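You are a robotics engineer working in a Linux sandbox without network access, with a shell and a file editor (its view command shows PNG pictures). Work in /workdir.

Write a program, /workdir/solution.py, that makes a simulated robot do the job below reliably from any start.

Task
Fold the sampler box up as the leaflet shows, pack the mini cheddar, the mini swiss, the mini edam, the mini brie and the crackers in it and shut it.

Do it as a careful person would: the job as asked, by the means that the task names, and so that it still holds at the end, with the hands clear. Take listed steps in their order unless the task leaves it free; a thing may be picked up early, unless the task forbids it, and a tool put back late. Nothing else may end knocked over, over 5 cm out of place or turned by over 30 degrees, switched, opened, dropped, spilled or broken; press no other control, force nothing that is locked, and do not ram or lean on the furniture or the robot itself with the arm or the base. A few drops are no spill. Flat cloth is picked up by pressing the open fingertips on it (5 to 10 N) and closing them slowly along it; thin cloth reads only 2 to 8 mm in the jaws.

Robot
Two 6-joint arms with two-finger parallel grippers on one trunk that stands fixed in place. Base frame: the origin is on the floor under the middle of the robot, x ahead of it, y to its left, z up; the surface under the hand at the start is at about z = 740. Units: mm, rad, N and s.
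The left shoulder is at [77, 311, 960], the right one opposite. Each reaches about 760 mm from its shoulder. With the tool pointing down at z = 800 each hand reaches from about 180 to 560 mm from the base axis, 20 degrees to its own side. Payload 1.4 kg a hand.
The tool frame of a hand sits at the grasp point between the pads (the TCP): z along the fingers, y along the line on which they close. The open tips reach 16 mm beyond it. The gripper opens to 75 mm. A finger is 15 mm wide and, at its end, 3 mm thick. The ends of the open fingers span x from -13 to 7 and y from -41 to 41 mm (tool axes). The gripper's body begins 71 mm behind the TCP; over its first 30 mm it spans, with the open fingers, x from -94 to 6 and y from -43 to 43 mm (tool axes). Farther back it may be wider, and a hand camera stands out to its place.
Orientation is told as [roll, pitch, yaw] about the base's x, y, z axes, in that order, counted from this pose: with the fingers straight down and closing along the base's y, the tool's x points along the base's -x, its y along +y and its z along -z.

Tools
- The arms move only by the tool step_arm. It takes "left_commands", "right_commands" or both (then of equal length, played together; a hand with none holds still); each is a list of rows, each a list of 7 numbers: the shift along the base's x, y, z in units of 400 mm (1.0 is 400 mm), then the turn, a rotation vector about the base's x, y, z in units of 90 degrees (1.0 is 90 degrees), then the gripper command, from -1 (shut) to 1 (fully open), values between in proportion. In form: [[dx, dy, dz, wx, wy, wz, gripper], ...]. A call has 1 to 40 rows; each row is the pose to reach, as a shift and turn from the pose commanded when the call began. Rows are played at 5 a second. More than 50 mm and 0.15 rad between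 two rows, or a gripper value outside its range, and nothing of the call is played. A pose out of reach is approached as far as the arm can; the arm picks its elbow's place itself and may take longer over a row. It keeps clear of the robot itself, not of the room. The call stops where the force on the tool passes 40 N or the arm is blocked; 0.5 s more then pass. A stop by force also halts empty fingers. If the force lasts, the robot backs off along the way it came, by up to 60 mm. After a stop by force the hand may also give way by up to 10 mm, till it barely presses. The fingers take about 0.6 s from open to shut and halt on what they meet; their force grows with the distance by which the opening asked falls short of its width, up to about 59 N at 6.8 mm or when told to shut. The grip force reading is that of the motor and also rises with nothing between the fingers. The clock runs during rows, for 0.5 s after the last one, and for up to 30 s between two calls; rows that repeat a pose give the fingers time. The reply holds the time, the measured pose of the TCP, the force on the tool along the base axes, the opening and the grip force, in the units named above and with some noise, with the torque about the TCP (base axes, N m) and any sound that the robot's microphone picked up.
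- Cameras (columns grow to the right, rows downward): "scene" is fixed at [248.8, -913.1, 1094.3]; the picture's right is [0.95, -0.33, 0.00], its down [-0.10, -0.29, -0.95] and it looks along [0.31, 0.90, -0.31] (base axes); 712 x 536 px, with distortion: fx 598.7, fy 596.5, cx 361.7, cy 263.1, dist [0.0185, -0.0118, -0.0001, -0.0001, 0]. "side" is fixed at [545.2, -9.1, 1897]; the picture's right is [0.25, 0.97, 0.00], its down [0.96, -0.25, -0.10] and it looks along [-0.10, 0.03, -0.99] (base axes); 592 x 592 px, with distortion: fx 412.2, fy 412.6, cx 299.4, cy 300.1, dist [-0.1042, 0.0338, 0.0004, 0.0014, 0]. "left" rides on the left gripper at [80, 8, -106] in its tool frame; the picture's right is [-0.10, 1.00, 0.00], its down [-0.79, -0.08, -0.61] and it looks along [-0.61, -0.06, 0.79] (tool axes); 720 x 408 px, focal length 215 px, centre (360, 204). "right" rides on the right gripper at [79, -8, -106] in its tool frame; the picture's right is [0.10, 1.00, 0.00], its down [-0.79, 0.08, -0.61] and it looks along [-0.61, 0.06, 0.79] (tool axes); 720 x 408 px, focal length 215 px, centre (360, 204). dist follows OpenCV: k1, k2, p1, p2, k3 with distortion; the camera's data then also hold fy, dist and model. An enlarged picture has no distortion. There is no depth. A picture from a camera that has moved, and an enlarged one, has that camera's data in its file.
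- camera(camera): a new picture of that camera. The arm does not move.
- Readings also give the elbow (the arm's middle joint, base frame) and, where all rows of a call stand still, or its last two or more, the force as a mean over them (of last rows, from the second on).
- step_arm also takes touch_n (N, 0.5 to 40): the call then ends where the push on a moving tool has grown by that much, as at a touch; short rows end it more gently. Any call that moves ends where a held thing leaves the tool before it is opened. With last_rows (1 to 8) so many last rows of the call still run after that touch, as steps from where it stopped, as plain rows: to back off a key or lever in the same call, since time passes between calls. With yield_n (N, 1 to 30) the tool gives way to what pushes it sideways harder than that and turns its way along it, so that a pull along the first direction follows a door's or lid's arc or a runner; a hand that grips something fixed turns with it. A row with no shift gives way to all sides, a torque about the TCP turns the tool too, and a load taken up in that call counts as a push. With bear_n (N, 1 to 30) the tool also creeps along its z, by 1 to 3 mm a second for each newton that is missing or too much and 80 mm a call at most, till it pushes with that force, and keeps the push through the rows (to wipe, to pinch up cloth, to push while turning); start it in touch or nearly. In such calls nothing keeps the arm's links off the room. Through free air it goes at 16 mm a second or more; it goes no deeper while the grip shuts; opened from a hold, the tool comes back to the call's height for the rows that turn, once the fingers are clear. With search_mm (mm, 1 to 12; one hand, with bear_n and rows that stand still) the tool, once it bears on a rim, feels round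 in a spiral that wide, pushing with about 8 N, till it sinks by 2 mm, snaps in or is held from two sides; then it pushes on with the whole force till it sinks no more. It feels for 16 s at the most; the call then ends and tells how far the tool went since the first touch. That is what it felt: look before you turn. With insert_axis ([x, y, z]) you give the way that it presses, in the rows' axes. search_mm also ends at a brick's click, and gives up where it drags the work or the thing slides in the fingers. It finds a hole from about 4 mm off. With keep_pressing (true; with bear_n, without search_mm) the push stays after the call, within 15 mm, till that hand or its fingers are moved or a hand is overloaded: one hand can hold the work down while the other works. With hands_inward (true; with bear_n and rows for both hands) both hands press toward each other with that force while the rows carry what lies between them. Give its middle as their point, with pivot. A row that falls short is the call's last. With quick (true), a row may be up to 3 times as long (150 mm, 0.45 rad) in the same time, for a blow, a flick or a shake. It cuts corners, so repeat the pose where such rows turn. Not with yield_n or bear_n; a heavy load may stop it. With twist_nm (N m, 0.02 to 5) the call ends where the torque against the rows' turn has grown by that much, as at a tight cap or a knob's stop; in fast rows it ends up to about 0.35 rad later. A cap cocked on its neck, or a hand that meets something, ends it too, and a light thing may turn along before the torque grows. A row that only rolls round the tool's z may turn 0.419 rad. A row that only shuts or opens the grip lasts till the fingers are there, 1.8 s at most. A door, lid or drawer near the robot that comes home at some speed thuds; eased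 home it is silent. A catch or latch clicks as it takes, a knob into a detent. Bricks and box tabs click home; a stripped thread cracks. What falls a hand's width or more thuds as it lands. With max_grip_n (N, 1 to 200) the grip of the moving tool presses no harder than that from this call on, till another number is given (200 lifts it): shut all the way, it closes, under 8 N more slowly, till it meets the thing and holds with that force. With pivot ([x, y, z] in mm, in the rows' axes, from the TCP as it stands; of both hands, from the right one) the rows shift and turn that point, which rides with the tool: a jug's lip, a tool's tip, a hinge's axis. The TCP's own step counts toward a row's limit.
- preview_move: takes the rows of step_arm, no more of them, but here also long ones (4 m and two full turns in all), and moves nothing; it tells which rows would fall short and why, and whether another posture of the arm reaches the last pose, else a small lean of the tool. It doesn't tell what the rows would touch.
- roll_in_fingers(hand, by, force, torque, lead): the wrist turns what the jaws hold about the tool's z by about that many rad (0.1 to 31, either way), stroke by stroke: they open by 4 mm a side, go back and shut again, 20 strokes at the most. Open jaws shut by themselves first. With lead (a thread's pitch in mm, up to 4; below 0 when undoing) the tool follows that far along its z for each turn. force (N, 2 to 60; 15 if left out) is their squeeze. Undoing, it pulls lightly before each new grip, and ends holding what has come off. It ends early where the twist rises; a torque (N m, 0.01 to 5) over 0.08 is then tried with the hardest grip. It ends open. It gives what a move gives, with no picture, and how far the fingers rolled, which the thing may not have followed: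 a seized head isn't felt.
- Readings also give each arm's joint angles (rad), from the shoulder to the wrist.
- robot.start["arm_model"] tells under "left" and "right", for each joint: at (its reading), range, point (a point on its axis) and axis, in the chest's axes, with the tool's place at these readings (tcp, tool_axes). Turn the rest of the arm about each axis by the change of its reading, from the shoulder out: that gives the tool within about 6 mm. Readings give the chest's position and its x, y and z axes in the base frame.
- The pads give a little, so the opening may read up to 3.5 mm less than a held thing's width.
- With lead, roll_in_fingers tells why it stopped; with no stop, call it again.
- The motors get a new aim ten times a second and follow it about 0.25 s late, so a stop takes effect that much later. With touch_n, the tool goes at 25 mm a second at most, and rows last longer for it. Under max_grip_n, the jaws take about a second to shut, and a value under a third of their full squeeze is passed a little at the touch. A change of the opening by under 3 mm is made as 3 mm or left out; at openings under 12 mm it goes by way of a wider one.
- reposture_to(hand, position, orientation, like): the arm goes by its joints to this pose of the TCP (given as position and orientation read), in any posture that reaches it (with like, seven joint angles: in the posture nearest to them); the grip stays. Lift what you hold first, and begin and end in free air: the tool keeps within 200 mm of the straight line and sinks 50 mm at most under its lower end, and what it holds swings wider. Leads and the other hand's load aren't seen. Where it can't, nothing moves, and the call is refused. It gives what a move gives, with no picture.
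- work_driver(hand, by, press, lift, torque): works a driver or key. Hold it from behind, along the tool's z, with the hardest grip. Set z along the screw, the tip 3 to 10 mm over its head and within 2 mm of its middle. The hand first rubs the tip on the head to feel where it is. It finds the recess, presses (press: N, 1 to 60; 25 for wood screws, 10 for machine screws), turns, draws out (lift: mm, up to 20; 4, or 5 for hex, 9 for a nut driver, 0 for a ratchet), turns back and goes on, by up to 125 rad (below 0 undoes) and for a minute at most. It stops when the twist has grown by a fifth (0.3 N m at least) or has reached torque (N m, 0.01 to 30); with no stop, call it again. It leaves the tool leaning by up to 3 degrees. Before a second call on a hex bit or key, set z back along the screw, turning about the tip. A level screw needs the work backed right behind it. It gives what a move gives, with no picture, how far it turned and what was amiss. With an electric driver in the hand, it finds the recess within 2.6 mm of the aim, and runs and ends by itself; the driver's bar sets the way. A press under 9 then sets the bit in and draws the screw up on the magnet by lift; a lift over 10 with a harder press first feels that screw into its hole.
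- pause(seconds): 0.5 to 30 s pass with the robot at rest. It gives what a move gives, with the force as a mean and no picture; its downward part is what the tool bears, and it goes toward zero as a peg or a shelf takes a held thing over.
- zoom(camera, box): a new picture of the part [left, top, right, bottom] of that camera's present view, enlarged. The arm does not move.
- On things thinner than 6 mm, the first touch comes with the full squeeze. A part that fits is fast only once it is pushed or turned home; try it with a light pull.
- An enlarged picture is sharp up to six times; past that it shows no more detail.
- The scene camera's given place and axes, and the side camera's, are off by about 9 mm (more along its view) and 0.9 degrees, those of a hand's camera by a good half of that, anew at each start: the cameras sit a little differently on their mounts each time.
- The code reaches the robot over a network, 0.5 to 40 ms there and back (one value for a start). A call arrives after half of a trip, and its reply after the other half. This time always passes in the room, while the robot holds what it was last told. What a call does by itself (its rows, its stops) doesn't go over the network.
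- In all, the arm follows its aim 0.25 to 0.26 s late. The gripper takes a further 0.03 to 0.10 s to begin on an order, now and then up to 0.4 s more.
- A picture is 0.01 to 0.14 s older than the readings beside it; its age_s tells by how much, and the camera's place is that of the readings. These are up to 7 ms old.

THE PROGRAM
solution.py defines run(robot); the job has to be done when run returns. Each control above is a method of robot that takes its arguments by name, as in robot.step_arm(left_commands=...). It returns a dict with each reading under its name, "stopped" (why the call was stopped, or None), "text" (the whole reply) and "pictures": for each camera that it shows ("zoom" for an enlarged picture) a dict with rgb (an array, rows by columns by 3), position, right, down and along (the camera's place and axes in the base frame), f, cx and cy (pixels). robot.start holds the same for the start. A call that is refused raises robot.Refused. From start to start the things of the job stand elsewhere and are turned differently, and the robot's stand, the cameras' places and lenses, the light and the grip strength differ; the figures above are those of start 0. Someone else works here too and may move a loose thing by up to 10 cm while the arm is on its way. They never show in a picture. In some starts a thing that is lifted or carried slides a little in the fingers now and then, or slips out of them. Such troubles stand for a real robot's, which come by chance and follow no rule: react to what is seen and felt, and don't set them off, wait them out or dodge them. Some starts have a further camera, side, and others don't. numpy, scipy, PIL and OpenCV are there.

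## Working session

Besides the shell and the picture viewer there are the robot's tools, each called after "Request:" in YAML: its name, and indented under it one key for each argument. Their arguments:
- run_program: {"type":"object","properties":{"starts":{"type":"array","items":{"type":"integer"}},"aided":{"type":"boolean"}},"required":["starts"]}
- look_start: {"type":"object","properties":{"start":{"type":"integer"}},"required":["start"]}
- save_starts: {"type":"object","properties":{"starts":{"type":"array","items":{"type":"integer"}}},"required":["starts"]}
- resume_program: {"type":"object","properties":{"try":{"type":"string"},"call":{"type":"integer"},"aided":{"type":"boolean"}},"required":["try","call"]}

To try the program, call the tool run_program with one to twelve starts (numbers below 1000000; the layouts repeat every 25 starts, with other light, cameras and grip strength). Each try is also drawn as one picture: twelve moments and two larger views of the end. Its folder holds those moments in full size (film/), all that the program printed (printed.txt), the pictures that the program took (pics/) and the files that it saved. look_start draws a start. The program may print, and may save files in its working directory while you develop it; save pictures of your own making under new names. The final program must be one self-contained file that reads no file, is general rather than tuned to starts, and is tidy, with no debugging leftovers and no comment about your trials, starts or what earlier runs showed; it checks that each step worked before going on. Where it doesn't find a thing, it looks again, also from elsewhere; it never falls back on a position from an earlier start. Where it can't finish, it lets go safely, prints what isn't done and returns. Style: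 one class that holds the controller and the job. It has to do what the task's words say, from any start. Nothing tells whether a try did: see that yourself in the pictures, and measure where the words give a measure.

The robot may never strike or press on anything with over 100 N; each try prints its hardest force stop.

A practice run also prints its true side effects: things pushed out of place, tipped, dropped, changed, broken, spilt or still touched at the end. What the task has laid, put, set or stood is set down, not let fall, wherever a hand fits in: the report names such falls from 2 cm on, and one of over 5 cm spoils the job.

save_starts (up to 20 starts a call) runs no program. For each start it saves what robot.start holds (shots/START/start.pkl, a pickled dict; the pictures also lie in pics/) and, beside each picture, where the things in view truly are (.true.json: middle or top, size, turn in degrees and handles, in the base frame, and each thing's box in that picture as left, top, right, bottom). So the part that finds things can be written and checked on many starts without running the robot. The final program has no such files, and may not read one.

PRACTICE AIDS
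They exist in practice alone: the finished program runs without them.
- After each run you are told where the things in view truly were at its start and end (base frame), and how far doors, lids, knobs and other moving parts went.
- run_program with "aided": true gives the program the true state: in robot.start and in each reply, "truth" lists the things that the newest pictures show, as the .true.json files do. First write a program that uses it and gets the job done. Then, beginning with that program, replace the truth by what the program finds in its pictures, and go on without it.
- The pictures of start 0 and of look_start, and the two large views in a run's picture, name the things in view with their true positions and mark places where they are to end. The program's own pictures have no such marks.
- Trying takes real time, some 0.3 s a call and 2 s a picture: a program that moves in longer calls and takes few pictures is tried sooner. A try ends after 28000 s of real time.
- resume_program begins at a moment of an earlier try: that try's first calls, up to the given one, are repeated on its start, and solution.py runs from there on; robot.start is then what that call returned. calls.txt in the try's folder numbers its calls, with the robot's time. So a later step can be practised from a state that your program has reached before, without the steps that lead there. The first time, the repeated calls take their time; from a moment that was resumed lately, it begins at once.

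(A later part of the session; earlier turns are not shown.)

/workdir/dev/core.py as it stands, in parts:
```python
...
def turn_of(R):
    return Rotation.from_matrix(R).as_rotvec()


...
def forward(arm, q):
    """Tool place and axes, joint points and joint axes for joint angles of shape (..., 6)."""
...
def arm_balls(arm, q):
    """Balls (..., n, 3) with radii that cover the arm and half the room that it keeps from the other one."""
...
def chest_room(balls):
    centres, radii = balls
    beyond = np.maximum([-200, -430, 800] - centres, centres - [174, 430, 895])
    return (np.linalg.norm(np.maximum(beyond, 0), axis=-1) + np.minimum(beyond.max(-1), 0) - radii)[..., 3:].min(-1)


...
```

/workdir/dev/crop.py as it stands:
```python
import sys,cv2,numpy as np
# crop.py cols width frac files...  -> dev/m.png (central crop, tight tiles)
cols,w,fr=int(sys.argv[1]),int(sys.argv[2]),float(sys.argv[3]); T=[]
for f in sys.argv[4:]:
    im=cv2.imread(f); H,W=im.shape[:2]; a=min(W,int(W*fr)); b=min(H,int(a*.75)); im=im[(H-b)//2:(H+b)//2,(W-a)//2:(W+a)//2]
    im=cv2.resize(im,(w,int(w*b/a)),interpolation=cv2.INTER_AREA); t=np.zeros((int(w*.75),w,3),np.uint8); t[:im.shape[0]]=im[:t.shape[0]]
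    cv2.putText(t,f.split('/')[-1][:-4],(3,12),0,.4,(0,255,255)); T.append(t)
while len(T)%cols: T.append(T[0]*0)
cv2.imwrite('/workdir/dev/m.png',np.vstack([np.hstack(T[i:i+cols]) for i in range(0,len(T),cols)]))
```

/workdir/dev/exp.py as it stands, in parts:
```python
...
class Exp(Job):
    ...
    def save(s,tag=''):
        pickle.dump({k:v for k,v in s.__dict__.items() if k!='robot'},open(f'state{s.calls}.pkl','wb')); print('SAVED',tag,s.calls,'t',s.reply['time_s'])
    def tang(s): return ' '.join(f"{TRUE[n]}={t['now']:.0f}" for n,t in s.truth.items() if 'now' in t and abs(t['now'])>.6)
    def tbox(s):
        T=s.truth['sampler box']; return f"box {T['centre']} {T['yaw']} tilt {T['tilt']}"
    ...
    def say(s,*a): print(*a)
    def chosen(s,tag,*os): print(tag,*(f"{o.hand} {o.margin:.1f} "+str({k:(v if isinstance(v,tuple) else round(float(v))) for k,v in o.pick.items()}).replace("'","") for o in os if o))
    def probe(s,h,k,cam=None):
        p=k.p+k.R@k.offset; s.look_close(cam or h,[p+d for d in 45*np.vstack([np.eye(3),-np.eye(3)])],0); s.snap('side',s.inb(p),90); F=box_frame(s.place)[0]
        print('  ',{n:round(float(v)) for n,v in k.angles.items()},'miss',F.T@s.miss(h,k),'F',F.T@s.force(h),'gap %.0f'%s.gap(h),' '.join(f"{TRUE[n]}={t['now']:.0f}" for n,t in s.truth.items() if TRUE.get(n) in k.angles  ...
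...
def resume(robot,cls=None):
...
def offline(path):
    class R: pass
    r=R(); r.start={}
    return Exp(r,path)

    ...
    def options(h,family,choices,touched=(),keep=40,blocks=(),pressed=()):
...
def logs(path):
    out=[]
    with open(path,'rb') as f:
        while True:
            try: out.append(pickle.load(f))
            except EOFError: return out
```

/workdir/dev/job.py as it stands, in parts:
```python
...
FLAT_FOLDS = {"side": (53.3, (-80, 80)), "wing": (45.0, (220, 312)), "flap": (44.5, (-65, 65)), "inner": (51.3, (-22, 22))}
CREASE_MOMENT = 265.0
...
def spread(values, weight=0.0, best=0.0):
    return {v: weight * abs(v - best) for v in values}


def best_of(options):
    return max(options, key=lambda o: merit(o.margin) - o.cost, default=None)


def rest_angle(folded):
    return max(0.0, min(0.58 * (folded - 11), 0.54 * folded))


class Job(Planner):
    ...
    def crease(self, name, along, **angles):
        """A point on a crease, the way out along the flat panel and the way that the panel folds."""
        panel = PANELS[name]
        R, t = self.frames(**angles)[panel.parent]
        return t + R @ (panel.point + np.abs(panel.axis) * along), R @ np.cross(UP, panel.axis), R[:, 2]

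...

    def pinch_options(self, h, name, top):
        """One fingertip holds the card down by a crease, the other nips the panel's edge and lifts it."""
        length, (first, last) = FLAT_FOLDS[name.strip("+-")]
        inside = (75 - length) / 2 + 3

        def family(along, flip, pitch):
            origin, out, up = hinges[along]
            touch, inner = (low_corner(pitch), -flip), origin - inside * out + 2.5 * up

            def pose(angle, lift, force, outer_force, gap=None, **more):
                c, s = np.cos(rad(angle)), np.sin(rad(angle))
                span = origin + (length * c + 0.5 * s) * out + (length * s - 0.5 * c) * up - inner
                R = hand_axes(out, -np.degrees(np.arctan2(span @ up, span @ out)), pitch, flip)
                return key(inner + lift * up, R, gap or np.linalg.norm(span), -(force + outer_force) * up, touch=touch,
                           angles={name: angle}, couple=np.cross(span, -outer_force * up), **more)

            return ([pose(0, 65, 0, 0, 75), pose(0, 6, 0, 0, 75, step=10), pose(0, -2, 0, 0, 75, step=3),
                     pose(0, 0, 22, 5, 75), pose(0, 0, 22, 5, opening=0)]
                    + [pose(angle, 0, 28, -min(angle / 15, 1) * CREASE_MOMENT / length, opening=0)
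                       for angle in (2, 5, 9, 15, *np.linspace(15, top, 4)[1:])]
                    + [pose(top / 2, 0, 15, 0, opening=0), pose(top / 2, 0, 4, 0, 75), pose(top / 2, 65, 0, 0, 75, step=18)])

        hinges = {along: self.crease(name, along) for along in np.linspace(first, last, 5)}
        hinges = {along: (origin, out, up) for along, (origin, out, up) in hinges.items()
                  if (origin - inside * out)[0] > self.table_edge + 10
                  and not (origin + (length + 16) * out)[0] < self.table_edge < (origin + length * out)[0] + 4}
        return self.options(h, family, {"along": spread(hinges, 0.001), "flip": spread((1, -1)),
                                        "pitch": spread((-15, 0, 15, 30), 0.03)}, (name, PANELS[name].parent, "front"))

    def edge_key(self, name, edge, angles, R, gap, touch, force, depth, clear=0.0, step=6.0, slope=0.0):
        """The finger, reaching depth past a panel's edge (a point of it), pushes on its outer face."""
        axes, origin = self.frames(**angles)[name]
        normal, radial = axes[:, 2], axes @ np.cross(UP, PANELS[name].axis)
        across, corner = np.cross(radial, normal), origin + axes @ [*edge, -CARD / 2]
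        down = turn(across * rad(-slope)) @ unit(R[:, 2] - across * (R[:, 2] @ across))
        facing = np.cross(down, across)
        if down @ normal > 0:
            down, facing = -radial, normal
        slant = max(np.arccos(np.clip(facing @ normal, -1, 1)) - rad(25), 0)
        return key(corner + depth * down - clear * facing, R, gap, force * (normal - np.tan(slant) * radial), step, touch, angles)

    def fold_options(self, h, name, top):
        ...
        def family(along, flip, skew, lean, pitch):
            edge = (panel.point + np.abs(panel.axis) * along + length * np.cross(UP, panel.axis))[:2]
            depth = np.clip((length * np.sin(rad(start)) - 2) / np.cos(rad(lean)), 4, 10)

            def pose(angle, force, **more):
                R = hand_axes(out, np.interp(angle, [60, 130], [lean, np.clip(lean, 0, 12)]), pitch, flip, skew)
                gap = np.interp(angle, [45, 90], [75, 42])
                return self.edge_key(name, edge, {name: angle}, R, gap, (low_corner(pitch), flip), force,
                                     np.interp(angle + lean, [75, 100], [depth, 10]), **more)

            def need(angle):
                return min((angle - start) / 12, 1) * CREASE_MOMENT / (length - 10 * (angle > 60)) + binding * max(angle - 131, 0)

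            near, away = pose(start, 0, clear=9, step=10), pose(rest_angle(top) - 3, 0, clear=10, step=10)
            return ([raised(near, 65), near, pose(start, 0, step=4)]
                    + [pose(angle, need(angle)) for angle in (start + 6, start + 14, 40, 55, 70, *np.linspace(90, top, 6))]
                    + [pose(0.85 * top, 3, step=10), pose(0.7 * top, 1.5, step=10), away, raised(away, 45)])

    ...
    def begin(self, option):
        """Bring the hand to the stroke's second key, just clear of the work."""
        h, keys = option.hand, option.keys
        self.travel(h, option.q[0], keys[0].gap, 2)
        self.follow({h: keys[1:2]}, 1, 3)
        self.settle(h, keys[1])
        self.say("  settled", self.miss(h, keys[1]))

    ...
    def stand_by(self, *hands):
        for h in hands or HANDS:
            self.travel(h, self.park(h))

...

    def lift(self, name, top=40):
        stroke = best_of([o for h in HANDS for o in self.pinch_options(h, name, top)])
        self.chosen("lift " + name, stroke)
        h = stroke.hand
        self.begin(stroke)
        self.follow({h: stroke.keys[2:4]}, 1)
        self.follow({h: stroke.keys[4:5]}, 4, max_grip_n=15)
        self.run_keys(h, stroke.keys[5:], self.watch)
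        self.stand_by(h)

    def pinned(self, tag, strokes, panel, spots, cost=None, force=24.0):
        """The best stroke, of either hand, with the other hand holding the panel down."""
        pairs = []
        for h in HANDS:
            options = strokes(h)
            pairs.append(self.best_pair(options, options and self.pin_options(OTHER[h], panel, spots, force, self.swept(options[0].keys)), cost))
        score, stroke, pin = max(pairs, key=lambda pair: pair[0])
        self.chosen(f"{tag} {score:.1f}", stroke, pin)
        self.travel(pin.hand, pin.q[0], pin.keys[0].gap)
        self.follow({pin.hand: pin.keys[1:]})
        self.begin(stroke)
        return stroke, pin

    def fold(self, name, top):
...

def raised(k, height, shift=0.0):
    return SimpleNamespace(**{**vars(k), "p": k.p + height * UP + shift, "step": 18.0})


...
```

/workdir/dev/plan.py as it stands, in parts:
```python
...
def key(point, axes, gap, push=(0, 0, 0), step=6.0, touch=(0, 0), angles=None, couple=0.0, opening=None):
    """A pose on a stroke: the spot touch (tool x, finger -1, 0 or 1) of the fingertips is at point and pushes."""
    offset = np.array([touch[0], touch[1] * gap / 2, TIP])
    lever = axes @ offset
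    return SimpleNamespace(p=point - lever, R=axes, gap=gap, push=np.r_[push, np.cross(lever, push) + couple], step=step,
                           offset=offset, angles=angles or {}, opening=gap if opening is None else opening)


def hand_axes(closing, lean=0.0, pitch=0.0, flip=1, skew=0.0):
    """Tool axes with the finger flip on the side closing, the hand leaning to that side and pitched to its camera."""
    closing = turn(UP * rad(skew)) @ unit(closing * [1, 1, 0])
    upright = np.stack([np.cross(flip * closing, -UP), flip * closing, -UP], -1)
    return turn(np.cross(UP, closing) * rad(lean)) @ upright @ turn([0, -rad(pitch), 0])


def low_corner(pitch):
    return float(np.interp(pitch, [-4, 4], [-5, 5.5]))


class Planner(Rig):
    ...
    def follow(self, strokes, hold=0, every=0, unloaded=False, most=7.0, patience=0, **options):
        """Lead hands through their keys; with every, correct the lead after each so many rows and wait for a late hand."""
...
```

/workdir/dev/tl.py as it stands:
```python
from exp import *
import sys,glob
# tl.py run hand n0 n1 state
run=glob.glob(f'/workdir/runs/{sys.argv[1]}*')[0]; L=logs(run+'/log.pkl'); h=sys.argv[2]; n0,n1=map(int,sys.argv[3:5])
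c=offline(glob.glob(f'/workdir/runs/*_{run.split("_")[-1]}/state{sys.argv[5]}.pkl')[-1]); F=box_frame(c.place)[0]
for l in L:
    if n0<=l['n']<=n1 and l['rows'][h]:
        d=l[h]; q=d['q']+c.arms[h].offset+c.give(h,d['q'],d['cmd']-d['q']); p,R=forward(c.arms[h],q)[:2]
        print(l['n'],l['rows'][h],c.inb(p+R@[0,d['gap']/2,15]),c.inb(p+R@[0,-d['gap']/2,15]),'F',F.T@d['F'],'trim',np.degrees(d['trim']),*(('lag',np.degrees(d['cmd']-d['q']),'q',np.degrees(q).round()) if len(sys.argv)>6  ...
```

```bash
cd /workdir; python3 dev/crop.py 4 400 1 runs/003_start8/pics/00[1-7]_zoom.png runs/003_start8/pics/000_scene.png; ls runs/001*/pics runs/002*/pics | head -40
```

```text
ls: cannot access 'runs/001*/pics': No such file or directory
ls: cannot access 'runs/002*/pics': No such file or directory
```

View /workdir/dev/m.png

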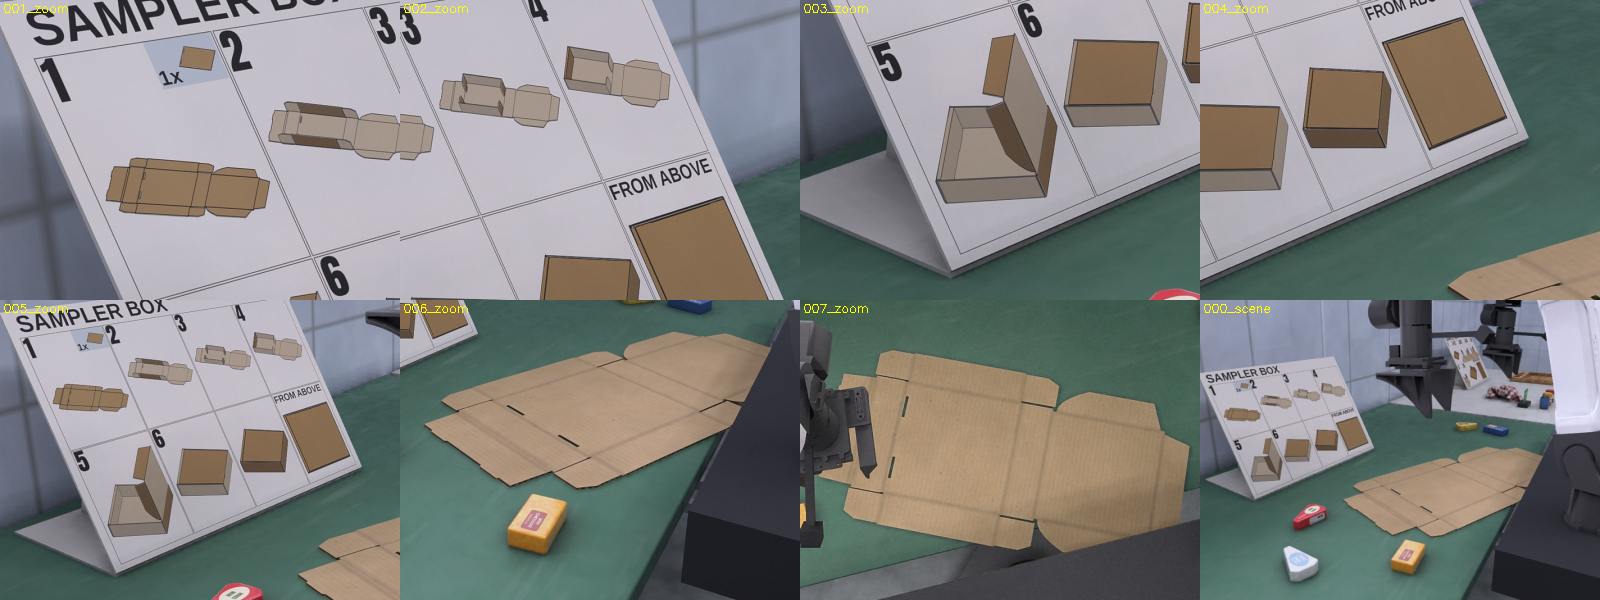

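```bash
cd /workdir; python3 - <<'E'
import re
s=open('dev/job.py').read()
a=s.index("    def pinch_options(self, h, name, top):"); b=s.index("    def edge_key(")
new='''    def pinch_options(self, h, name, top):
        """One fingertip holds the card down by a crease, the other nips the panel's edge and lifts it, twice."""
        length, (first, last) = FLAT_FOLDS[name.strip("+-")]
        inside, wide = 12.0, length + 22

        def family(along, flip, pitch):
            origin, out, up = hinges[along]
            touch, inner = (low_corner(pitch), -flip), origin - inside * out + 2.5 * up

            def reach(angle):
                c, s = np.cos(rad(angle)), np.sin(rad(angle))
                span = origin + (length * c + 0.5 * s) * out + (length * s - 0.5 * c) * up - inner
                return span, np.degrees(np.arctan2(span @ up, span @ out))

            def pose(angle, lift, force, outer_force, gap=None, since=0, **more):
                span, slope = reach(angle)
                R = hand_axes(out, reach(since)[1] - reach(0)[1] - slope, pitch, flip)
                return key(inner + lift * up, R, gap or np.linalg.norm(span), -(force + outer_force) * up, touch=touch,
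                           angles={name: angle}, couple=np.cross(span, -outer_force * up), **more)

            def nip(since, angles):
                return ([pose(0, 0, 22, 5, wide), pose(0, 0, 22, 5, opening=0)]
                        + [pose(a, 0, 28, -min((a - since) / 15, 1) * CREASE_MOMENT / length, since=since, opening=0) for a in angles]
                        + [pose(angles[-1] / 2, 0, 15, 0, since=since, opening=0), pose(angles[-1] / 2, 0, 4, 0, wide, since)])

            return ([pose(0, 65, 0, 0, wide), pose(0, 6, 0, 0, wide, step=10), pose(0, -2, 0, 0, wide, step=3)]
                    + nip(0, (1.5, 3, 5, 7, 9, 12, 15, 18, 22)) + nip(6, np.r_[8, 10, 13, 17, np.linspace(22, top, 5)])
                    + [pose(top / 2, 65, 0, 0, wide, 6, step=18)])

        hinges = {along: self.crease(name, along) for along in np.linspace(first, last, 5)}
        hinges = {along: (origin, out, up) for along, (origin, out, up) in hinges.items()
                  if (origin - inside * out)[0] > self.table_edge + 10
                  and not (origin + (length + 16) * out)[0] < self.table_edge < (origin + length * out)[0] + 4}
        return self.options(h, family, {"along": spread(hinges, 0.001), "flip": spread((1, -1)),
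                                        "pitch": spread((-15, 0, 15, 30), 0.03)}, (name, PANELS[name].parent, "front"))

'''
s=s[:a]+new+s[b:]
a=s.index("    def lift(self, name, top=40):"); b=s.index("    def pinned(")
new='''    def lift(self, name, top=48):
        stroke = best_of([o for h in HANDS for o in self.pinch_options(h, name, top)])
        self.chosen("lift " + name, stroke)
        h = stroke.hand
        self.begin(stroke)
        self.follow({h: stroke.keys[2:3]})
        for attempt in range(4):
            keys = stroke.keys[16:29] if attempt else stroke.keys[3:16]
            self.follow({h: keys[:1]}, 1)
            self.follow({h: keys[1:2]}, 4, max_grip_n=15)
            self.say("  nipped", self.gap(h), keys[1].gap)
            self.follow({h: keys[2:-2]})
            held = abs(self.gap(h) - keys[-3].gap) < 8
            if self.watch: self.probe(h, keys[-3])
            self.follow({h: keys[-2:]}, 1)
            if attempt and held:
                break
        self.follow({h: stroke.keys[-1:]})
        self.angles[name] = rest_angle(top)
        self.stand_by(h)

'''
s=s[:a]+new+s[b:]
open('dev/job.py','w').write(s)
E
cat > solution.py <<'E'
import sys
sys.path.insert(0,'/workdir/dev')
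from exp import *
def run(robot):
    c=resume(robot)
    def done(): c.sync(); print(' '.join(x for x in c.tang().split() if x[:2] in('wi','fl','li','ba')),c.tbox()); c.save()
    c.watch=1
    c.lift('wing+'); done()
    c.lift('wing-'); done()
    c.fold('wing-',174); done()
E
```

```text
(no output)
```

Request:
resume_program:
  try: "059_start22"
  call: 787
  aided: true

```text
start 22: the program ran to its end; ended at 803 s after 187 calls; force stops 0; side effects: none; picture: runs/061_start22/film.png
truly, at the start (base frame, mm): sampler box middle [417.0, -21.0, 741.0], turned 174.0 degrees; mini cheddar middle [511.0, 260.0, 751.0], turned 85.0 degrees; sampler box inside top [417.0, -23.0, 743.0], turned 174.0 degrees; mini swiss middle [404.0, -555.0, 751.0], turned -16.0 degrees; mini edam middle [383.0, 271.0, 751.0], turned -17.0 degrees; mini brie middle [673.0, 206.0, 751.0], turned -32.0 degrees; crackers middle [508.0, -542.0, 751.0], turned 56.0 degrees; sampler box right front ear middle [307.0, 118.0, 741.0], turned to -0.0 degrees (shut 90.0, open 0.0); sampler box right side middle [294.0, -9.0, 741.0], turned to 0.0 degrees (shut 90.0, open 0.0); sampler box front wall middle [430.0, 107.0, 741.0], turned to -0.0 degrees (shut 90.0, open 0.0); sampler box wall top middle [432.0, 136.0, 741.0], turned to -0.0 degrees (shut 90.0, open 0.0); sampler box inner wall middle [435.0, 166.0, 741.0], turned to 0.0 degrees (shut 90.0, open 0.0); sampler box lid flap middle [380.0, -389.0, 741.0], turned to 0.0 degrees (shut 90.0, open 0.0); sampler box right back ear middle [282.0, -136.0, 741.0], turned to 0.0 degrees (shut 90.0, open 0.0); sampler box left front ear middle [552.0, 94.0, 741.0], turned to -0.0 degrees (shut 90.0,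 open 0.0); sampler box left side middle [539.0, -33.0, 741.0], turned to 0.0 degrees (shut 90.0, open 0.0)
truly, at the end (base frame, mm): sampler box middle [422.0, 114.0, 742.0], turned 180.0 degrees; mini cheddar middle [511.0, 260.0, 751.0], turned 85.0 degrees; sampler box inside top [422.0, 112.0, 743.0], turned 180.0 degrees; mini swiss middle [404.0, -555.0, 751.0], turned -16.0 degrees; mini edam middle [383.0, 271.0, 751.0], turned -17.0 degrees; mini brie middle [673.0, 206.0, 751.0], turned -32.0 degrees; crackers middle [508.0, -542.0, 751.0], turned 56.0 degrees; sampler box right front ear middle [354.0, 213.0, 769.0], turned to 89.6 degrees (shut 90.0, open 0.0); sampler box lid flap middle [419.0, -255.0, 747.0], turned to 14.2 degrees (shut 90.0, open 0.0); sampler box wall top middle [422.0, 212.0, 795.0], turned to 78.1 degrees (shut 90.0, open 0.0); sampler box front wall middle [422.0, 216.0, 768.0], turned to 89.6 degrees (shut 90.0, open 0.0); sampler box inner wall middle [422.0, 209.0, 770.0], turned to 100.9 degrees (shut 90.0, open 0.0); sampler box right lid wing middle [309.0, -140.0, 751.0], turned to 27.2 degrees (shut 90.0, open 0.0); sampler box right side middle [325.0, 114.0, 768.0], turned to 88.8 degrees (shut 90.0, open 0.0); sampler box lid middle [420.0, -137.0, 741.0], turned to 0.0 degrees (shut 90.0, open 0.0)
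truly, parts that move: sampler box right front ear turns from 90 (shut) to 0 (open) degrees: -0 at the start, -0 to 89.6 on the way, 89.6 at the end; sampler box right side turns from 90 (shut) to 0 (open) degrees: 0 at the start, 0 to 88.8 on the way, 88.8 at the end; sampler box front wall turns from 90 (shut) to 0 (open) degrees: -0 at the start, -0 to 89.6 on the way, 89.6 at the end; sampler box wall top turns from 90 (shut) to 0 (open) degrees: -0 at the start, -0 to 78.2 on the way, 78.1 at the end; sampler box inner wall turns from 90 (shut) to 0 (open) degrees: 0 at the start, 0 to 100.9 on the way, 100.9 at the end; sampler box lid flap turns from 90 (shut) to 0 (open) degrees: 0 at the start, 0 to 14.2 on the way, 14.2 at the end; sampler box right back ear turns from 90 (shut) to 0 (open) degrees: 0 at the start, 0 to 83.4 on the way, 83.4 at the end; sampler box left front ear turns from 90 (shut) to 0 (open) degrees: -0 at the start, -0 to -0 on the way, -0 at the end
lift wing+ right 1.8 {along: 220, flip: 1, pitch: 0}
  settled [-0.1 -0.2 -0.9]
  nipped 56.0 57.07889277132138
   {'wing+': 22} miss [0.7 0.6 1.1] F [ 1.4 -0.8 24.5] gap 55 wing+=23 
  nipped 52.8 57.07889277132138
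   {'wing+': 48} miss [6.2 1.  0. ] F [ 1.   0.9 23.1] gap 41 wing+=43 
  nipped 41.2 57.07889277132138
   {'wing+': 48} miss [ 5.1  1.1 -0.6] F [ 2.6 -0.3 22. ] gap 40 wing+=52 
  nipped 40.9 57.07889277132138
   {'wing+': 48} miss [ 3.5  1.1 -1.5] F [-0.   0.3 24. ] gap 38 wing+=60 
flap=14 wing+=27 box [421.0, 114.0, 742.0] -179.0 tilt 0
SAVED  842 t 697.8
lift wing- right 2.5 {along: 312, flip: 1, pitch: 0}
  settled [0.5 0.4 0.5]
  nipped 53.2 57.07889277132131
   {'wing-': 22} miss [-0.3 -0.7 -0. ] F [-1.9 -0.2 20.2] gap 52 wing-=21 
  nipped 50.7 57.07889277132131
   {'wing-': 48} miss [ 1.5  1.7 -4.7] F [-0.  -1.8 17.5] gap 27 wing-=14 
  nipped 46.0 57.07889277132131
   {'wing-': 48} miss [-7.3  2.2 -0.4] F [-3.2 -0.3 17.7] gap 40 wing-=47 
  nipped 41.0 57.07889277132131
   {'wing-': 48} miss [-5.4  2.8 -0.4] F [-6.4 -1.3 14.1] gap 41 wing-=48 
flap=14 wing+=27 wing-=21 box [421.0, 113.0, 741.0] 180.0 tilt 0
SAVED  901 t 746.0
fold wing- 1.6 right 0.7 {along: 266, flip: 1, skew: 0, lean: 5, pitch: 0} left 1.6 {spot: (55, 251), heading: 72, pitch: -15}
  settled [-0.8 -1.  -1.1]
   {'wing-': 90} miss [ 7.9  2.2 -4.1] F [-6.1  0.8 -2.4] gap 43 wing-=107 
   {'wing-': 124} miss [ 3.1  1.5 -0.1] F [-7.8 -0.6  0.8] gap 42 wing-=130 
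   {'wing-': 140} miss [ 2.7  1.5 -0.7] F [-6.1  0.3  1.7] gap 42 wing-=146 
   {'wing-': 157} miss [ 2.   1.5 -1. ] F [-3.2  0.8  3.6] gap 42 wing-=161 
   {'wing-': 174} miss [0.3 1.1 2.8] F [-0.   2.8  8.3] gap 42 wing-=172 
   {'wing-': 174} miss [0.6 1.3 2.7] F [ 0.8  3.7 11.6] gap 42 wing-=172 
flap=14 wing+=27 wing-=96 box [422.0, 114.0, 742.0] 180.0 tilt 0
SAVED  974 t 802.9
```

```bash
cd /workdir; sed -i 's/held = abs(self.gap(h) - keys\[-3\].gap) < 8/held = self.gap(h) > FLAT_FOLDS[name.strip("+-")][0] - 10/' dev/job.py
cat > solution.py <<'E'
import sys
sys.path.insert(0,'/workdir/dev')
from exp import *
def run(robot):
    c=resume(robot)
    def done(): c.sync(); print(' '.join(x for x in c.tang().split() if x[:2] in('wi','fl','li','ba')),c.tbox()); c.save()
    c.watch=0
    c.fold('wing+',172); done()
    c.lift('flap'); done()
    c.fold('flap',178); done()
E
```

```text
(no output)
```

Request:
resume_program:
  try: "061_start22"
  call: 974
  aided: true

```text
start 22: the program ran to its end; ended at 952 s after 195 calls; force stops 0; side effects: none; picture: runs/062_start22/film.png
truly, at the start (base frame, mm): sampler box middle [417.0, -21.0, 741.0], turned 174.0 degrees; mini cheddar middle [511.0, 260.0, 751.0], turned 85.0 degrees; sampler box inside top [417.0, -23.0, 743.0], turned 174.0 degrees; mini swiss middle [404.0, -555.0, 751.0], turned -16.0 degrees; mini edam middle [383.0, 271.0, 751.0], turned -17.0 degrees; mini brie middle [673.0, 206.0, 751.0], turned -32.0 degrees; crackers middle [508.0, -542.0, 751.0], turned 56.0 degrees; sampler box right front ear middle [307.0, 118.0, 741.0], turned to -0.0 degrees (shut 90.0, open 0.0); sampler box right side middle [294.0, -9.0, 741.0], turned to 0.0 degrees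 (shut 90.0, open 0.0); sampler box front wall middle [430.0, 107.0, 741.0], turned to -0.0 degrees (shut 90.0, open 0.0); sampler box wall top middle [432.0, 136.0, 741.0], turned to -0.0 degrees (shut 90.0, open 0.0); sampler box inner wall middle [435.0, 166.0, 741.0], turned to 0.0 degrees (shut 90.0, open 0.0); sampler box lid flap middle [380.0, -389.0, 741.0], turned to 0.0 degrees (shut 90.0, open 0.0); sampler box right back ear middle [282.0, -136.0, 741.0], turned to 0.0 degrees (shut 90.0, open 0.0); sampler box left front ear middle [552.0, 94.0, 741.0], turned to -0.0 degrees (shut 90.0, open 0.0); sampler box left side middle [539.0, -33.0, 741.0], turned to 0.0 degrees (shut 90.0, open 0.0)
truly, at the end (base frame, mm): sampler box middle [422.0, 113.0, 742.0], turned 180.0 degrees; mini cheddar middle [511.0, 260.0, 751.0], turned 85.0 degrees; sampler box inside top [422.0, 111.0, 743.0], turned 180.0 degrees; mini swiss middle [404.0, -555.0, 751.0], turned -16.0 degrees; mini edam middle [383.0, 271.0, 751.0], turned -17.0 degrees; mini brie middle [673.0, 206.0, 751.0], turned -32.0 degrees; crackers middle [508.0, -542.0, 751.0], turned 56.0 degrees; sampler box right front ear middle [355.0, 212.0, 769.0], turned to 89.6 degrees (shut 90.0, open 0.0); sampler box wall top middle [423.0, 212.0, 795.0], turned to 78.1 degrees (shut 90.0, open 0.0); sampler box lid flap middle [420.0, -230.0, 763.0], turned to 100.8 degrees (shut 90.0, open 0.0); sampler box front wall middle [423.0, 215.0, 768.0], turned to 89.6 degrees (shut 90.0, open 0.0); sampler box inner wall middle [423.0, 208.0, 770.0], turned to 101.0 degrees (shut 90.0, open 0.0); sampler box right lid wing middle [308.0, -141.0, 747.0], turned to 15.7 degrees (shut 90.0, open 0.0); sampler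 box right side middle [325.0, 114.0, 768.0], turned to 88.8 degrees (shut 90.0, open 0.0); sampler box lid middle [421.0, -138.0, 741.0], turned to 0.0 degrees (shut 90.0, open 0.0)
truly, parts that move: sampler box right front ear turns from 90 (shut) to 0 (open) degrees: -0 at the start, -0 to 89.6 on the way, 89.6 at the end; sampler box right side turns from 90 (shut) to 0 (open) degrees: 0 at the start, 0 to 88.8 on the way, 88.8 at the end; sampler box front wall turns from 90 (shut) to 0 (open) degrees: -0 at the start, -0 to 89.6 on the way, 89.6 at the end; sampler box wall top turns from 90 (shut) to 0 (open) degrees: -0 at the start, -0 to 78.2 on the way, 78.1 at the end; sampler box inner wall turns from 90 (shut) to 0 (open) degrees: 0 at the start, 0 to 101 on the way, 101 at the end; sampler box lid flap turns from 90 (shut) to 0 (open) degrees: 0 at the start, 0 to 172 on the way, 100.8 at the end; sampler box right back ear turns from 90 (shut) to 0 (open) degrees: 0 at the start, 0 to 83.4 on the way, 83.3 at the end; sampler box left front ear turns from 90 (shut) to 0 (open) degrees: -0 at the start, -0 to -0 on the way, -0 at the end
fold wing+ 2.2 right 0.9 {along: 312, flip: 1, skew: 0, lean: 28, pitch: 30} left 2.7 {spot: (-20, 216), heading: 312, pitch: 30}
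  settled [5.8 0.8 2.6]
   {'wing+': 172} miss [-10.5   1.1   2.3] F [ 1.3 -0.6  0.5] gap 42 wing+=16 
flap=14 wing+=16 wing-=96 box [422.0, 113.0, 742.0] 180.0 tilt 0
SAVED  1067 t 872.4
lift flap right 4.1 {along: 32, flip: -1, pitch: 0}
  settled [-0.8 -0.3 -0.5]
  nipped 55.5 56.5795899596312
  nipped 51.5 56.5795899596312
flap=26 wing+=16 wing-=96 box [422.0, 113.0, 742.0] 180.0 tilt 0
SAVED  1102 t 901.3
fold flap 0.1 right 0.0 {along: 0, flip: -1, skew: 0, lean: 28, pitch: 0} left 0.7 {spot: (0, 196), heading: 216, pitch: 0}
  settled [0.4 0.7 0.4]
   {'flap': 178} miss [0.1 5.8 4.4] F [ 2.9  3.8 14.6] gap 42 flap=172 
flap=101 wing+=16 wing-=96 box [422.0, 113.0, 742.0] 180.0 tilt 0
SAVED  1169 t 952.3
```

```bash
cd /workdir/dev; python3 tl.py 062 right 975 1040 974 1 | cut -c1-200; ls ../runs/062_start22/pics
```

```text
980 21 [137.6 308.4  71.1] [ 71.6 308.8 106.6] F [-1.7 -0.3 -0.2] trim [0. 0. 0. 0. 0. 0.] lag [ 0.5 -1.  -0.5  0.8 -0.6 -0.8] q [ 16. -17. 162.   1.  68. -74.]
982 3 [140.8 309.7  37.3] [ 74.1 309.8  71.7] F [-0.7 -0.   1.1] trim [ 0.3 -0.4 -0.8  1.4  0.1  0. ] lag [ 0.5 -0.2 -0.5  0.3  0.8  1. ] q [ 16.  -7. 165. -12.  68. -74.]
984 3 [131.4 305.7  12.7] [ 66.2 306.3  49.5] F [0.7 2.3 4.3] trim [ 0.3 -0.7 -1.   1.3  0.1  0.1] lag [ 0.8 -0.1 -0.7  2.3  0.5  0.4] q [ 16.   5. 168. -29.  68. -74.]
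986 1 [130.7 305.4  12.6] [ 65.5 305.5  49.5] F [0.7 1.1 1. ] trim [ 0.5 -0.8 -1.2  2.9  0.1  0.1] lag [ 0.7 -1.7 -1.6  5.   0.7 -0.6] q [ 17.   5. 168. -28.  69. -74.]
988 1 [130.3 305.4  12.8] [ 65.1 305.4  49.7] F [-1.6  0.3 -0.1] trim [ 0.5 -1.  -1.3  4.2  0.   0.3] lag [ 0.5 -1.8 -1.3  6.   0.4  1.3] q [ 17.   5. 167. -28.  69. -74.]
990 1 [130.7 305.5  13.2] [ 65.4 305.7  49.9] F [-2.8  0.4  0.8] trim [ 0.5 -1.1 -1.3  5.2  0.   0.4] lag [ 0.5 -1.7 -0.5  6.9  0.3  1.3] q [ 17.   5. 167. -28.  69. -74.]
992 1 [131.2 306.4  12.7] [ 65.8 306.8  49.2] F [-1.7 -0.3  0.6] trim [ 0.5 -1.1 -1.1  6.   0.   0.5] lag [ 0.5 -1.5 -0.3  7.6 -0.8  1. ] q [ 16.   5. 167. -28.  69. -74.]
994 6 [ 78.7 298.2  55.5] [ 23.1 297.7  96.3] F [ 0.  -0.4 -1.6] trim [ 0.5 -1.1 -0.9  6.6 -0.1  0.5] lag [-0.2 -1.8 -1.5  3.   0.4 -0.5] q [ 15.  -0. 160. -21.  68. -77.]
996 2 [ 59.2 293.7  70.8] [  8.2 293.9 112.5] F [ 0.6 -0.2 -0.7] trim [ 0.5 -1.1 -0.9  6.6 -0.1  0.5] lag [-0.4 -0.9 -2.   1.7  0.5 -0.1] q [ 15.  -1. 158. -22.  68. -77.]
998 1 [ 67.2 296.8  65. ] [ 15.  296.8 105.3] F [-0.2 -1.   0. ] trim [ 0.4 -0.6  0.3  9.1 -0.5  0.8] lag [-0.3 -0.4 -0.5  3.   0.1  0.2] q [ 15.  -1. 159. -20.  68. -77.]
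1000 1 [ 74.9 300.7  59.4] [ 21.7 300.6  98.2] F [-0.5 -1.1  1. ] trim [ 0.4 -0.1  1.1 10.3 -0.9  1.1] lag [-0.   0.1 -0.3  3.  -0.3  0.5] q [ 15.  -1. 159. -19.  68. -77.]
1002 2 [ 86.6 303.6  48. ] [ 33.4 303.5  81.9] F [ 1.2 -0.5  0.5] trim [ 0.4  0.5  1.4 10.3 -1.2  1.5] lag [-0.3 -0.2 -1.7  3.  -0.5  0.6] q [ 14.   0. 159. -17.  68. -77.]
1004 1 [ 87.6 302.6  48.6] [ 34.1 302.8  82.1] F [-0.8 -0.5 -1.1] trim [ 0.4  0.4  1.3 10.3 -1.7  1.7] lag [ 0.3 -1.5 -1.7  2.5 -0.7  0.4] q [ 15.   0. 159. -17.  67. -76.]
1006 1 [ 87.9 301.9  48.8] [ 34.4 302.1  82.3] F [0.2 0.8 0.5] trim [ 0.5  0.4  1.3 10.3 -2.   1.7] lag [ 0.3 -0.  -1.7  2.6 -0.7  0.1] q [ 14.   0. 159. -17.  67. -76.]
1008 2 [ 90.3 302.5  46.2] [ 38.7 302.5  76.8] F [1.9 0.2 1.4] trim [ 0.6  0.5  1.3 10.3 -2.1  1.7] lag [-0.4  0.2 -2.   3.1 -0.8  0.5] q [ 15.   1. 159. -16.  67. -76.]
1010 1 [ 90.6 303.1  46.2] [ 38.8 303.2  76.5] F [2.1 0.2 0.3] trim [ 0.4  0.7  1.1 10.3 -2.4  1.9] lag [-0.4  0.4 -1.8  2.6 -1.   0.7] q [ 14.   1. 159. -15.  67. -76.]
1012 1 [ 92.3 304.   44.2] [ 40.1 304.4  73.9] F [ 1.7 -0.6 -0.2] trim [ 0.4  0.9  1.1 10.3 -2.6  2.1] lag [ 0.1  0.1 -1.   2.5 -0.5  0.9] q [ 14.   1. 159. -15.  66. -76.]
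1014 2 [ 83.1 307.5  42.6] [ 44.7 307.4  59.6] F [ 0.4 -0.1  0. ] trim [ 0.8  0.8  1.2 10.2 -2.2  2.3] lag [ 0.1  0.5 -1.9  2.8 -0.4 -0.2] q [ 13.   5. 153.  -7.  65. -77.]
1016 1 [ 84.1 306.   42.4] [ 45.6 306.1  59.2] F [-0.4  0.5 -1.2] trim [ 0.9  0.7  1.  10.2 -2.4  2.3] lag [ 0.7 -1.2 -1.9  2.7 -0.6  0.9] q [ 13.   5. 153.  -7.  65. -77.]
1018 1 [ 84.6 304.3  42.6] [ 46.  304.6  59.3] F [-0.4  0.3 -1. ] trim [ 1.1  0.5  1.  10.2 -2.7  2.3] lag [ 0.6 -1.4 -1.7  2.8 -0.7  0.6] q [ 13.   5. 153.  -7.  65. -76.]
1020 2 [ 80.4 303.5  37.6] [ 40.7 303.1  51.2] F [ 2.8 -0.3  0.5] trim [ 1.   0.4  1.  10.2 -2.9  2.1] lag [-0.4  0.4 -2.1  3.7 -0.8 -0.9] q [ 12.   9. 147.  -0.  64. -77.]
1022 1 [ 79.7 304.3  38.4] [ 39.9 304.1  51.8] F [ 0.5 -1.4 -2.3] trim [ 0.6  0.1  0.4 10.2 -3.1  2.2] lag [-0.4 -1.6 -2.2  2.9 -0.7  0.9] q [ 12.   9. 147.   0.  64. -77.]
1024 1 [ 77.6 304.7  40.2] [ 37.8 304.8  53.7] F [ 0.5 -0.5 -0.4] trim [ 0.5 -0.2  0.2 10.2 -3.1  2.2] lag [-0.4 -1.7 -2.1  2.9  0.9  0.7] q [ 12.   9. 147.   0.  64. -77.]
1026 2 [ 75.5 308.4  33.4] [ 34.6 308.5  43.3] F [1.7 0.6 0.7] trim [ 0.5 -0.3  0.2 10.2 -3.   2.1] lag [-0.1  0.5 -2.   3.1 -0.7 -0.7] q [ 11.  13. 141.   7.  63. -78.]
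1028 2 [ 83.6 309.8  21.7] [ 42.1 309.7  28. ] F [ 1.8 -1.   0. ] trim [ 0.6 -0.4 -0.1 10.1 -3.   2.1] lag [-0.1  0.6 -2.1  3.2 -0.7 -0.3] q [ 10.  17. 138.  11.  62. -78.]
1030 1 [ 73.9 308.1  25.4] [ 32.6 308.1  32.8] F [ 0.3 -0.2 -2.4] trim [ 0.6 -0.7 -0.8  8.8 -3.   2.2] lag [-0.  -1.5 -1.9  0.   0.9 -0. ] q [ 10.  17. 138.  10.  62. -78.]
1032 1 [ 66.2 307.4  27.6] [ 25.1 307.5  36.3] F [ 0.2  0.1 -2.2] trim [ 0.6 -1.1 -0.8  7.7 -3.   2.2] lag [ 0.1 -1.6 -1.8  0.4  0.8  0.1] q [ 10.  17. 138.   9.  62. -78.]
1034 2 [ 70.3 308.6  16.7] [ 29.  308.6  24.2] F [1.6 0.7 0.5] trim [ 0.6 -1.3 -0.8  7.6 -3.   2.2] lag [ 0.1  0.6 -1.8  2.2  0.3  0.1] q [ 10.  20. 137.   8.  62. -78.]
1036 1 [ 68.3 307.   17.7] [ 27.  307.1  25.3] F [ 0.3  0.5 -1.2] trim [ 0.6 -1.4 -1.3  6.8 -3.   2.1] lag [ 0.  -1.4 -1.9  1.5  0.1 -0.2] q [ 10.  20. 137.   8.  62. -78.]
1038 1 [ 63.1 306.2  20.1] [ 21.9 306.2  28.2] F [ 0.1 -0.4 -1.3] trim [ 0.5 -1.5 -1.5  6.  -3.   1.8] lag [-0.2 -1.5 -1.4  0.6 -0.  -0.3] q [ 10.  20. 136.   8.  62. -78.]
1040 2 [ 69.1 307.1   8.7] [ 27.6 307.2  15.4] F [-0.1 -0.3  1.6] trim [ 0.3 -1.6 -1.2  4.9 -3.   1.6] lag [ 0.   0.6 -0.7  1.5 -0.8  0.3] q [ 10.  22. 136.   8.  62. -78.]
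1045_zoom.json
1045_zoom.png
1121_zoom.json
1121_zoom.png
1122_zoom.json
1122_zoom.png
1139_zoom.json
1139_zoom.png
1175_zoom.json
1175_zoom.png
1224_zoom.json
1224_zoom.png
1225_zoom.json
1225_zoom.png
1243_zoom.json
1243_zoom.png
```

```bash
cd /workdir/dev; python3 - <<'E'
from exp import *
c=offline('/workdir/runs/061_start22/state974.pkl'); h='right'
print(np.degrees(c.arms[h].range).T, np.degrees(c.arms[h].offset))
L=logs('/workdir/runs/062_start22/log.pkl')
for l in L:
    if l['n'] in(980,984,988,992,994,1004,1016,1028,1034):
        d=l[h]; p,R,pts,ax=forward(c.nominal[h],d['q']); p2,R2,pts2,_=forward(c.nominal[h],d['cmd'])
        print(l['n'],np.degrees(d['q']),np.degrees(d['cmd']),'dp',p2-p,'dR',np.degrees(turn_of(R2@R.T)),'pts',pts[1:].round().tolist(), 'chest',chest_room(arm_balls(c.arms[h],d['cmd'])).round())
E
grep -n "^99[0-9]" /workdir/runs/062_start22/calls.txt | cut -c1-200 | head -5
```

```text
[[-148.  -88.    2.  -88.    2. -118.]
 [ 173.  118.  175.   88.  178.  118.]] [ 0.2  0.2 -0.7  2.   1.6 -0.2]
980 [ 16.2 -17.8 162.   -1.1  66.6 -74.1] [ 16.7 -18.8 161.5  -0.3  66.  -74.9] dp [0.9 4.6 5.6] dR [ 0.3 -0.9  1.5] pts [[79.0, -294.0, 960.0], [2.0, -317.0, 1211.0], [186.0, -263.0, 1048.0], [259.0, -242.0, 1012.0], [244.0, -232.0, 963.0]] chest 47.0
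984 [ 16.4   4.8 168.3 -31.2  66.8 -73.6] [ 17.2   4.7 167.6 -28.9  67.3 -73.2] dp [-3.3  1.4 -2.5] dR [-0.6  1.5  0.2] pts [[79.0, -294.0, 960.0], [100.0, -288.0, 1223.0], [186.0, -263.0, 987.0], [259.0, -241.0, 953.0], [245.0, -231.0, 903.0]] chest 32.0
988 [ 16.6   4.7 167.8 -30.1  67.1 -73.9] [ 17.2   2.9 166.5 -24.   67.5 -72.6] dp [-7.1 -0.6 -1.6] dR [-0.7  3.4 -0.7] pts [[79.0, -294.0, 960.0], [100.0, -288.0, 1223.0], [187.0, -262.0, 988.0], [261.0, -240.0, 953.0], [246.0, -230.0, 904.0]] chest 35.0
992 [ 16.5   4.5 167.8 -29.5  66.9 -73.7] [ 17.    3.1 167.5 -21.9  66.1 -72.7] dp [-22.2  -1.4  -9.4] dR [-0.6  6.3  0.3] pts [[79.0, -294.0, 960.0], [99.0, -288.0, 1223.0], [187.0, -262.0, 988.0], [260.0, -241.0, 953.0], [245.0, -231.0, 903.0]] chest 26.0
994 [ 14.7  -0.9 160.4 -23.3  66.1 -77. ] [ 14.5  -2.7 158.9 -20.3  66.5 -77.5] dp [ 5.2 -1.2  9. ] dR [-0.5 -0.6 -0.2] pts [[79.0, -295.0, 960.0], [75.0, -296.0, 1224.0], [213.0, -260.0, 1015.0], [290.0, -240.0, 989.0], [280.0, -227.0, 939.0]] chest 80.0
1004 [ 14.5  -0.3 159.6 -19.3  65.7 -76. ] [ 14.8  -1.8 157.9 -16.8  65.  -75.5] dp [ 5.2  5.3 10.4] dR [ 0.9 -0.3  0.4] pts [[79.0, -295.0, 960.0], [78.0, -295.0, 1224.0], [216.0, -259.0, 1016.0], [291.0, -240.0, 984.0], [278.0, -228.0, 934.0]] chest 81.0
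1016 [ 12.9   4.2 153.3  -8.9  63.6 -76.3] [ 13.6   2.9 151.5  -6.1  63.  -75.4] dp [3.7 6.7 9.5] dR [0.9 0.3 0.3] pts [[79.0, -295.0, 960.0], [98.0, -291.0, 1223.0], [244.0, -258.0, 1020.0], [314.0, -242.0, 977.0], [294.0, -230.0, 930.0]] chest 90.0
1028 [ 10.1  16.9 138.8   8.8  60.5 -78.2] [ 10.   17.5 136.7  12.   59.8 -78.6] dp [1.  1.6 2.5] dR [0.3 1.6 0.4] pts [[80.0, -296.0, 960.0], [155.0, -283.0, 1213.0], [308.0, -256.0, 1014.0], [365.0, -246.0, 953.0], [333.0, -234.0, 913.0]] chest 120.0
1034 [ 10.1  19.1 137.6   6.2  60.8 -78.2] [ 10.2  19.7 135.8   8.4  61.1 -78.2] dp [2.5 0.2 0.8] dR [-0.5  1.  -0. ] pts [[80.0, -296.0, 960.0], [165.0, -281.0, 1209.0], [314.0, -255.0, 1008.0], [373.0, -244.0, 949.0], [342.0, -232.0, 908.0]] chest 131.0
990:990 829.5 s step_arm
991:991 829.5 s preview_move
992:992 830.4 s step_arm
993:993 830.4 s preview_move
994:994 832.5 s step_arm
```

```bash
cd /workdir; python3 - <<'E'
s=open('dev/job.py').read()
s=s.replace("""            near, away = pose(start, 0, clear=9, step=10), pose(rest_angle(top) - 3, 0, clear=10, step=10)
            return ([raised(near, 65), near, pose(start, 0, step=4)]""","""            near, away = pose(start, 0, clear=9, step=10), pose(rest_angle(top) - 3, 0, clear=10, step=10)
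            near = raised(near, 9 * np.sin(rad(lean)), out * (2 + depth * np.sin(rad(max(lean, 0)))), 10)
            return ([raised(near, 65), near, pose(start, 0, step=4)]""")
s=s.replace('''def raised(k, height, shift=0.0):
    return SimpleNamespace(**{**vars(k), "p": k.p + height * UP + shift, "step": 18.0})''','''def raised(k, height, shift=0.0, step=18.0):
    return SimpleNamespace(**{**vars(k), "p": k.p + height * UP + shift, "step": step})''')
s=s.replace("return max(0.0, min(0.58 * (folded - 11), 0.54 * folded))","return max(0.0, 0.59 * (folded - 10))")
open('dev/job.py','w').write(s)
E
cat > solution.py <<'E'
import sys
sys.path.insert(0,'/workdir/dev')
from exp import *
def run(robot):
    c=resume(robot)
    def done(): c.sync(); print(' '.join(x for x in c.tang().split() if x[:2] in('wi','fl','li','ba')),c.tbox()); c.save()
    c.watch=1
    c.fold('wing+',172); done()
E
```

```text
(no output)
```

Request:
resume_program:
  try: "062_start22"
  call: 1169
  aided: true

```text
start 22: the program ran to its end; ended at 1011 s after 83 calls; force stops 0; side effects: none; picture: runs/063_start22/film.png
truly, at the start (base frame, mm): sampler box middle [417.0, -21.0, 741.0], turned 174.0 degrees; mini cheddar middle [511.0, 260.0, 751.0], turned 85.0 degrees; sampler box inside top [417.0, -23.0, 743.0], turned 174.0 degrees; mini swiss middle [404.0, -555.0, 751.0], turned -16.0 degrees; mini edam middle [383.0, 271.0, 751.0], turned -17.0 degrees; mini brie middle [673.0, 206.0, 751.0], turned -32.0 degrees; crackers middle [508.0, -542.0, 751.0], turned 56.0 degrees; sampler box right front ear middle [307.0, 118.0, 741.0], turned to -0.0 degrees (shut 90.0, open 0.0); sampler box right side middle [294.0, -9.0, 741.0], turned to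 0.0 degrees (shut 90.0, open 0.0); sampler box front wall middle [430.0, 107.0, 741.0], turned to -0.0 degrees (shut 90.0, open 0.0); sampler box wall top middle [432.0, 136.0, 741.0], turned to -0.0 degrees (shut 90.0, open 0.0); sampler box inner wall middle [435.0, 166.0, 741.0], turned to 0.0 degrees (shut 90.0, open 0.0); sampler box lid flap middle [380.0, -389.0, 741.0], turned to 0.0 degrees (shut 90.0, open 0.0); sampler box right back ear middle [282.0, -136.0, 741.0], turned to 0.0 degrees (shut 90.0, open 0.0); sampler box left front ear middle [552.0, 94.0, 741.0], turned to -0.0 degrees (shut 90.0, open 0.0); sampler box left side middle [539.0, -33.0, 741.0], turned to 0.0 degrees (shut 90.0, open 0.0)
truly, at the end (base frame, mm): sampler box middle [430.0, 115.0, 741.0], turned 178.0 degrees; mini cheddar middle [511.0, 260.0, 751.0], turned 85.0 degrees; sampler box inside top [430.0, 113.0, 743.0], turned 178.0 degrees; mini swiss middle [404.0, -555.0, 751.0], turned -16.0 degrees; mini edam middle [383.0, 271.0, 751.0], turned -17.0 degrees; mini brie middle [673.0, 206.0, 751.0], turned -32.0 degrees; crackers middle [508.0, -542.0, 751.0], turned 56.0 degrees; sampler box right front ear middle [366.0, 216.0, 769.0], turned to 89.6 degrees (shut 90.0, open 0.0); sampler box lid flap middle [420.0, -228.0, 763.0], turned to 100.8 degrees (shut 90.0, open 0.0); sampler box wall top middle [433.0, 214.0, 795.0], turned to 78.1 degrees (shut 90.0, open 0.0); sampler box front wall middle [433.0, 217.0, 768.0], turned to 89.6 degrees (shut 90.0, open 0.0); sampler box inner wall middle [433.0, 210.0, 770.0], turned to 101.0 degrees (shut 90.0, open 0.0); sampler box right lid wing middle [334.0, -137.0, 762.0], turned to 98.7 degrees (shut 90.0,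 open 0.0); sampler box right side middle [333.0, 118.0, 768.0], turned to 88.7 degrees (shut 90.0, open 0.0); sampler box lid middle [423.0, -136.0, 741.0], turned to -0.0 degrees (shut 90.0, open 0.0)
truly, parts that move: sampler box right front ear turns from 90 (shut) to 0 (open) degrees: -0 at the start, -0 to 89.6 on the way, 89.6 at the end; sampler box right side turns from 90 (shut) to 0 (open) degrees: 0 at the start, 0 to 88.8 on the way, 88.7 at the end; sampler box front wall turns from 90 (shut) to 0 (open) degrees: -0 at the start, -0 to 89.6 on the way, 89.6 at the end; sampler box wall top turns from 90 (shut) to 0 (open) degrees: -0 at the start, -0 to 78.1 on the way, 78.1 at the end; sampler box inner wall turns from 90 (shut) to 0 (open) degrees: 0 at the start, 0 to 101 on the way, 101 at the end; sampler box lid flap turns from 90 (shut) to 0 (open) degrees: 0 at the start, 0 to 172 on the way, 100.8 at the end; sampler box right back ear turns from 90 (shut) to 0 (open) degrees: 0 at the start, 0 to 83.4 on the way, 83.3 at the end; sampler box left front ear turns from 90 (shut) to 0 (open) degrees: -0 at the start, -0 to -0 on the way, -0 at the end
fold wing+ 2.1 left 0.9 {along: 220, flip: -1, skew: 0, lean: 28, pitch: 30} right 1.0 {spot: (-20, 321), heading: 264, pitch: 0}
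  settled [ 0.4 -0.4 -0.5]
   {'wing+': 90} miss [-8.1 -9.   0.3] F [ 5.5 -5.1 -1. ] gap 42 wing+=103 
   {'wing+': 123} miss [ 3.3  3.1 -1.1] F [ 3.6 -2.5  1.1] gap 42 wing+=118 
   {'wing+': 139} miss [ 2.2  4.4 -0.6] F [1.3 3.7 1.2] gap 42 wing+=137 
   {'wing+': 156} miss [1.6 5.6 1.8] F [3.7 0.6 3.8] gap 42 wing+=152 
   {'wing+': 172} miss [1.9 3.6 1.1] F [-0.   5.1  3.1] gap 41 wing+=172 
   {'wing+': 172} miss [2.1 2.2 0.9] F [-0.6  3.9  6.2] gap 41 wing+=172 
flap=101 wing+=99 wing-=96 box [430.0, 115.0, 741.0] 178.0 tilt 0
SAVED  1252 t 1010.9
```

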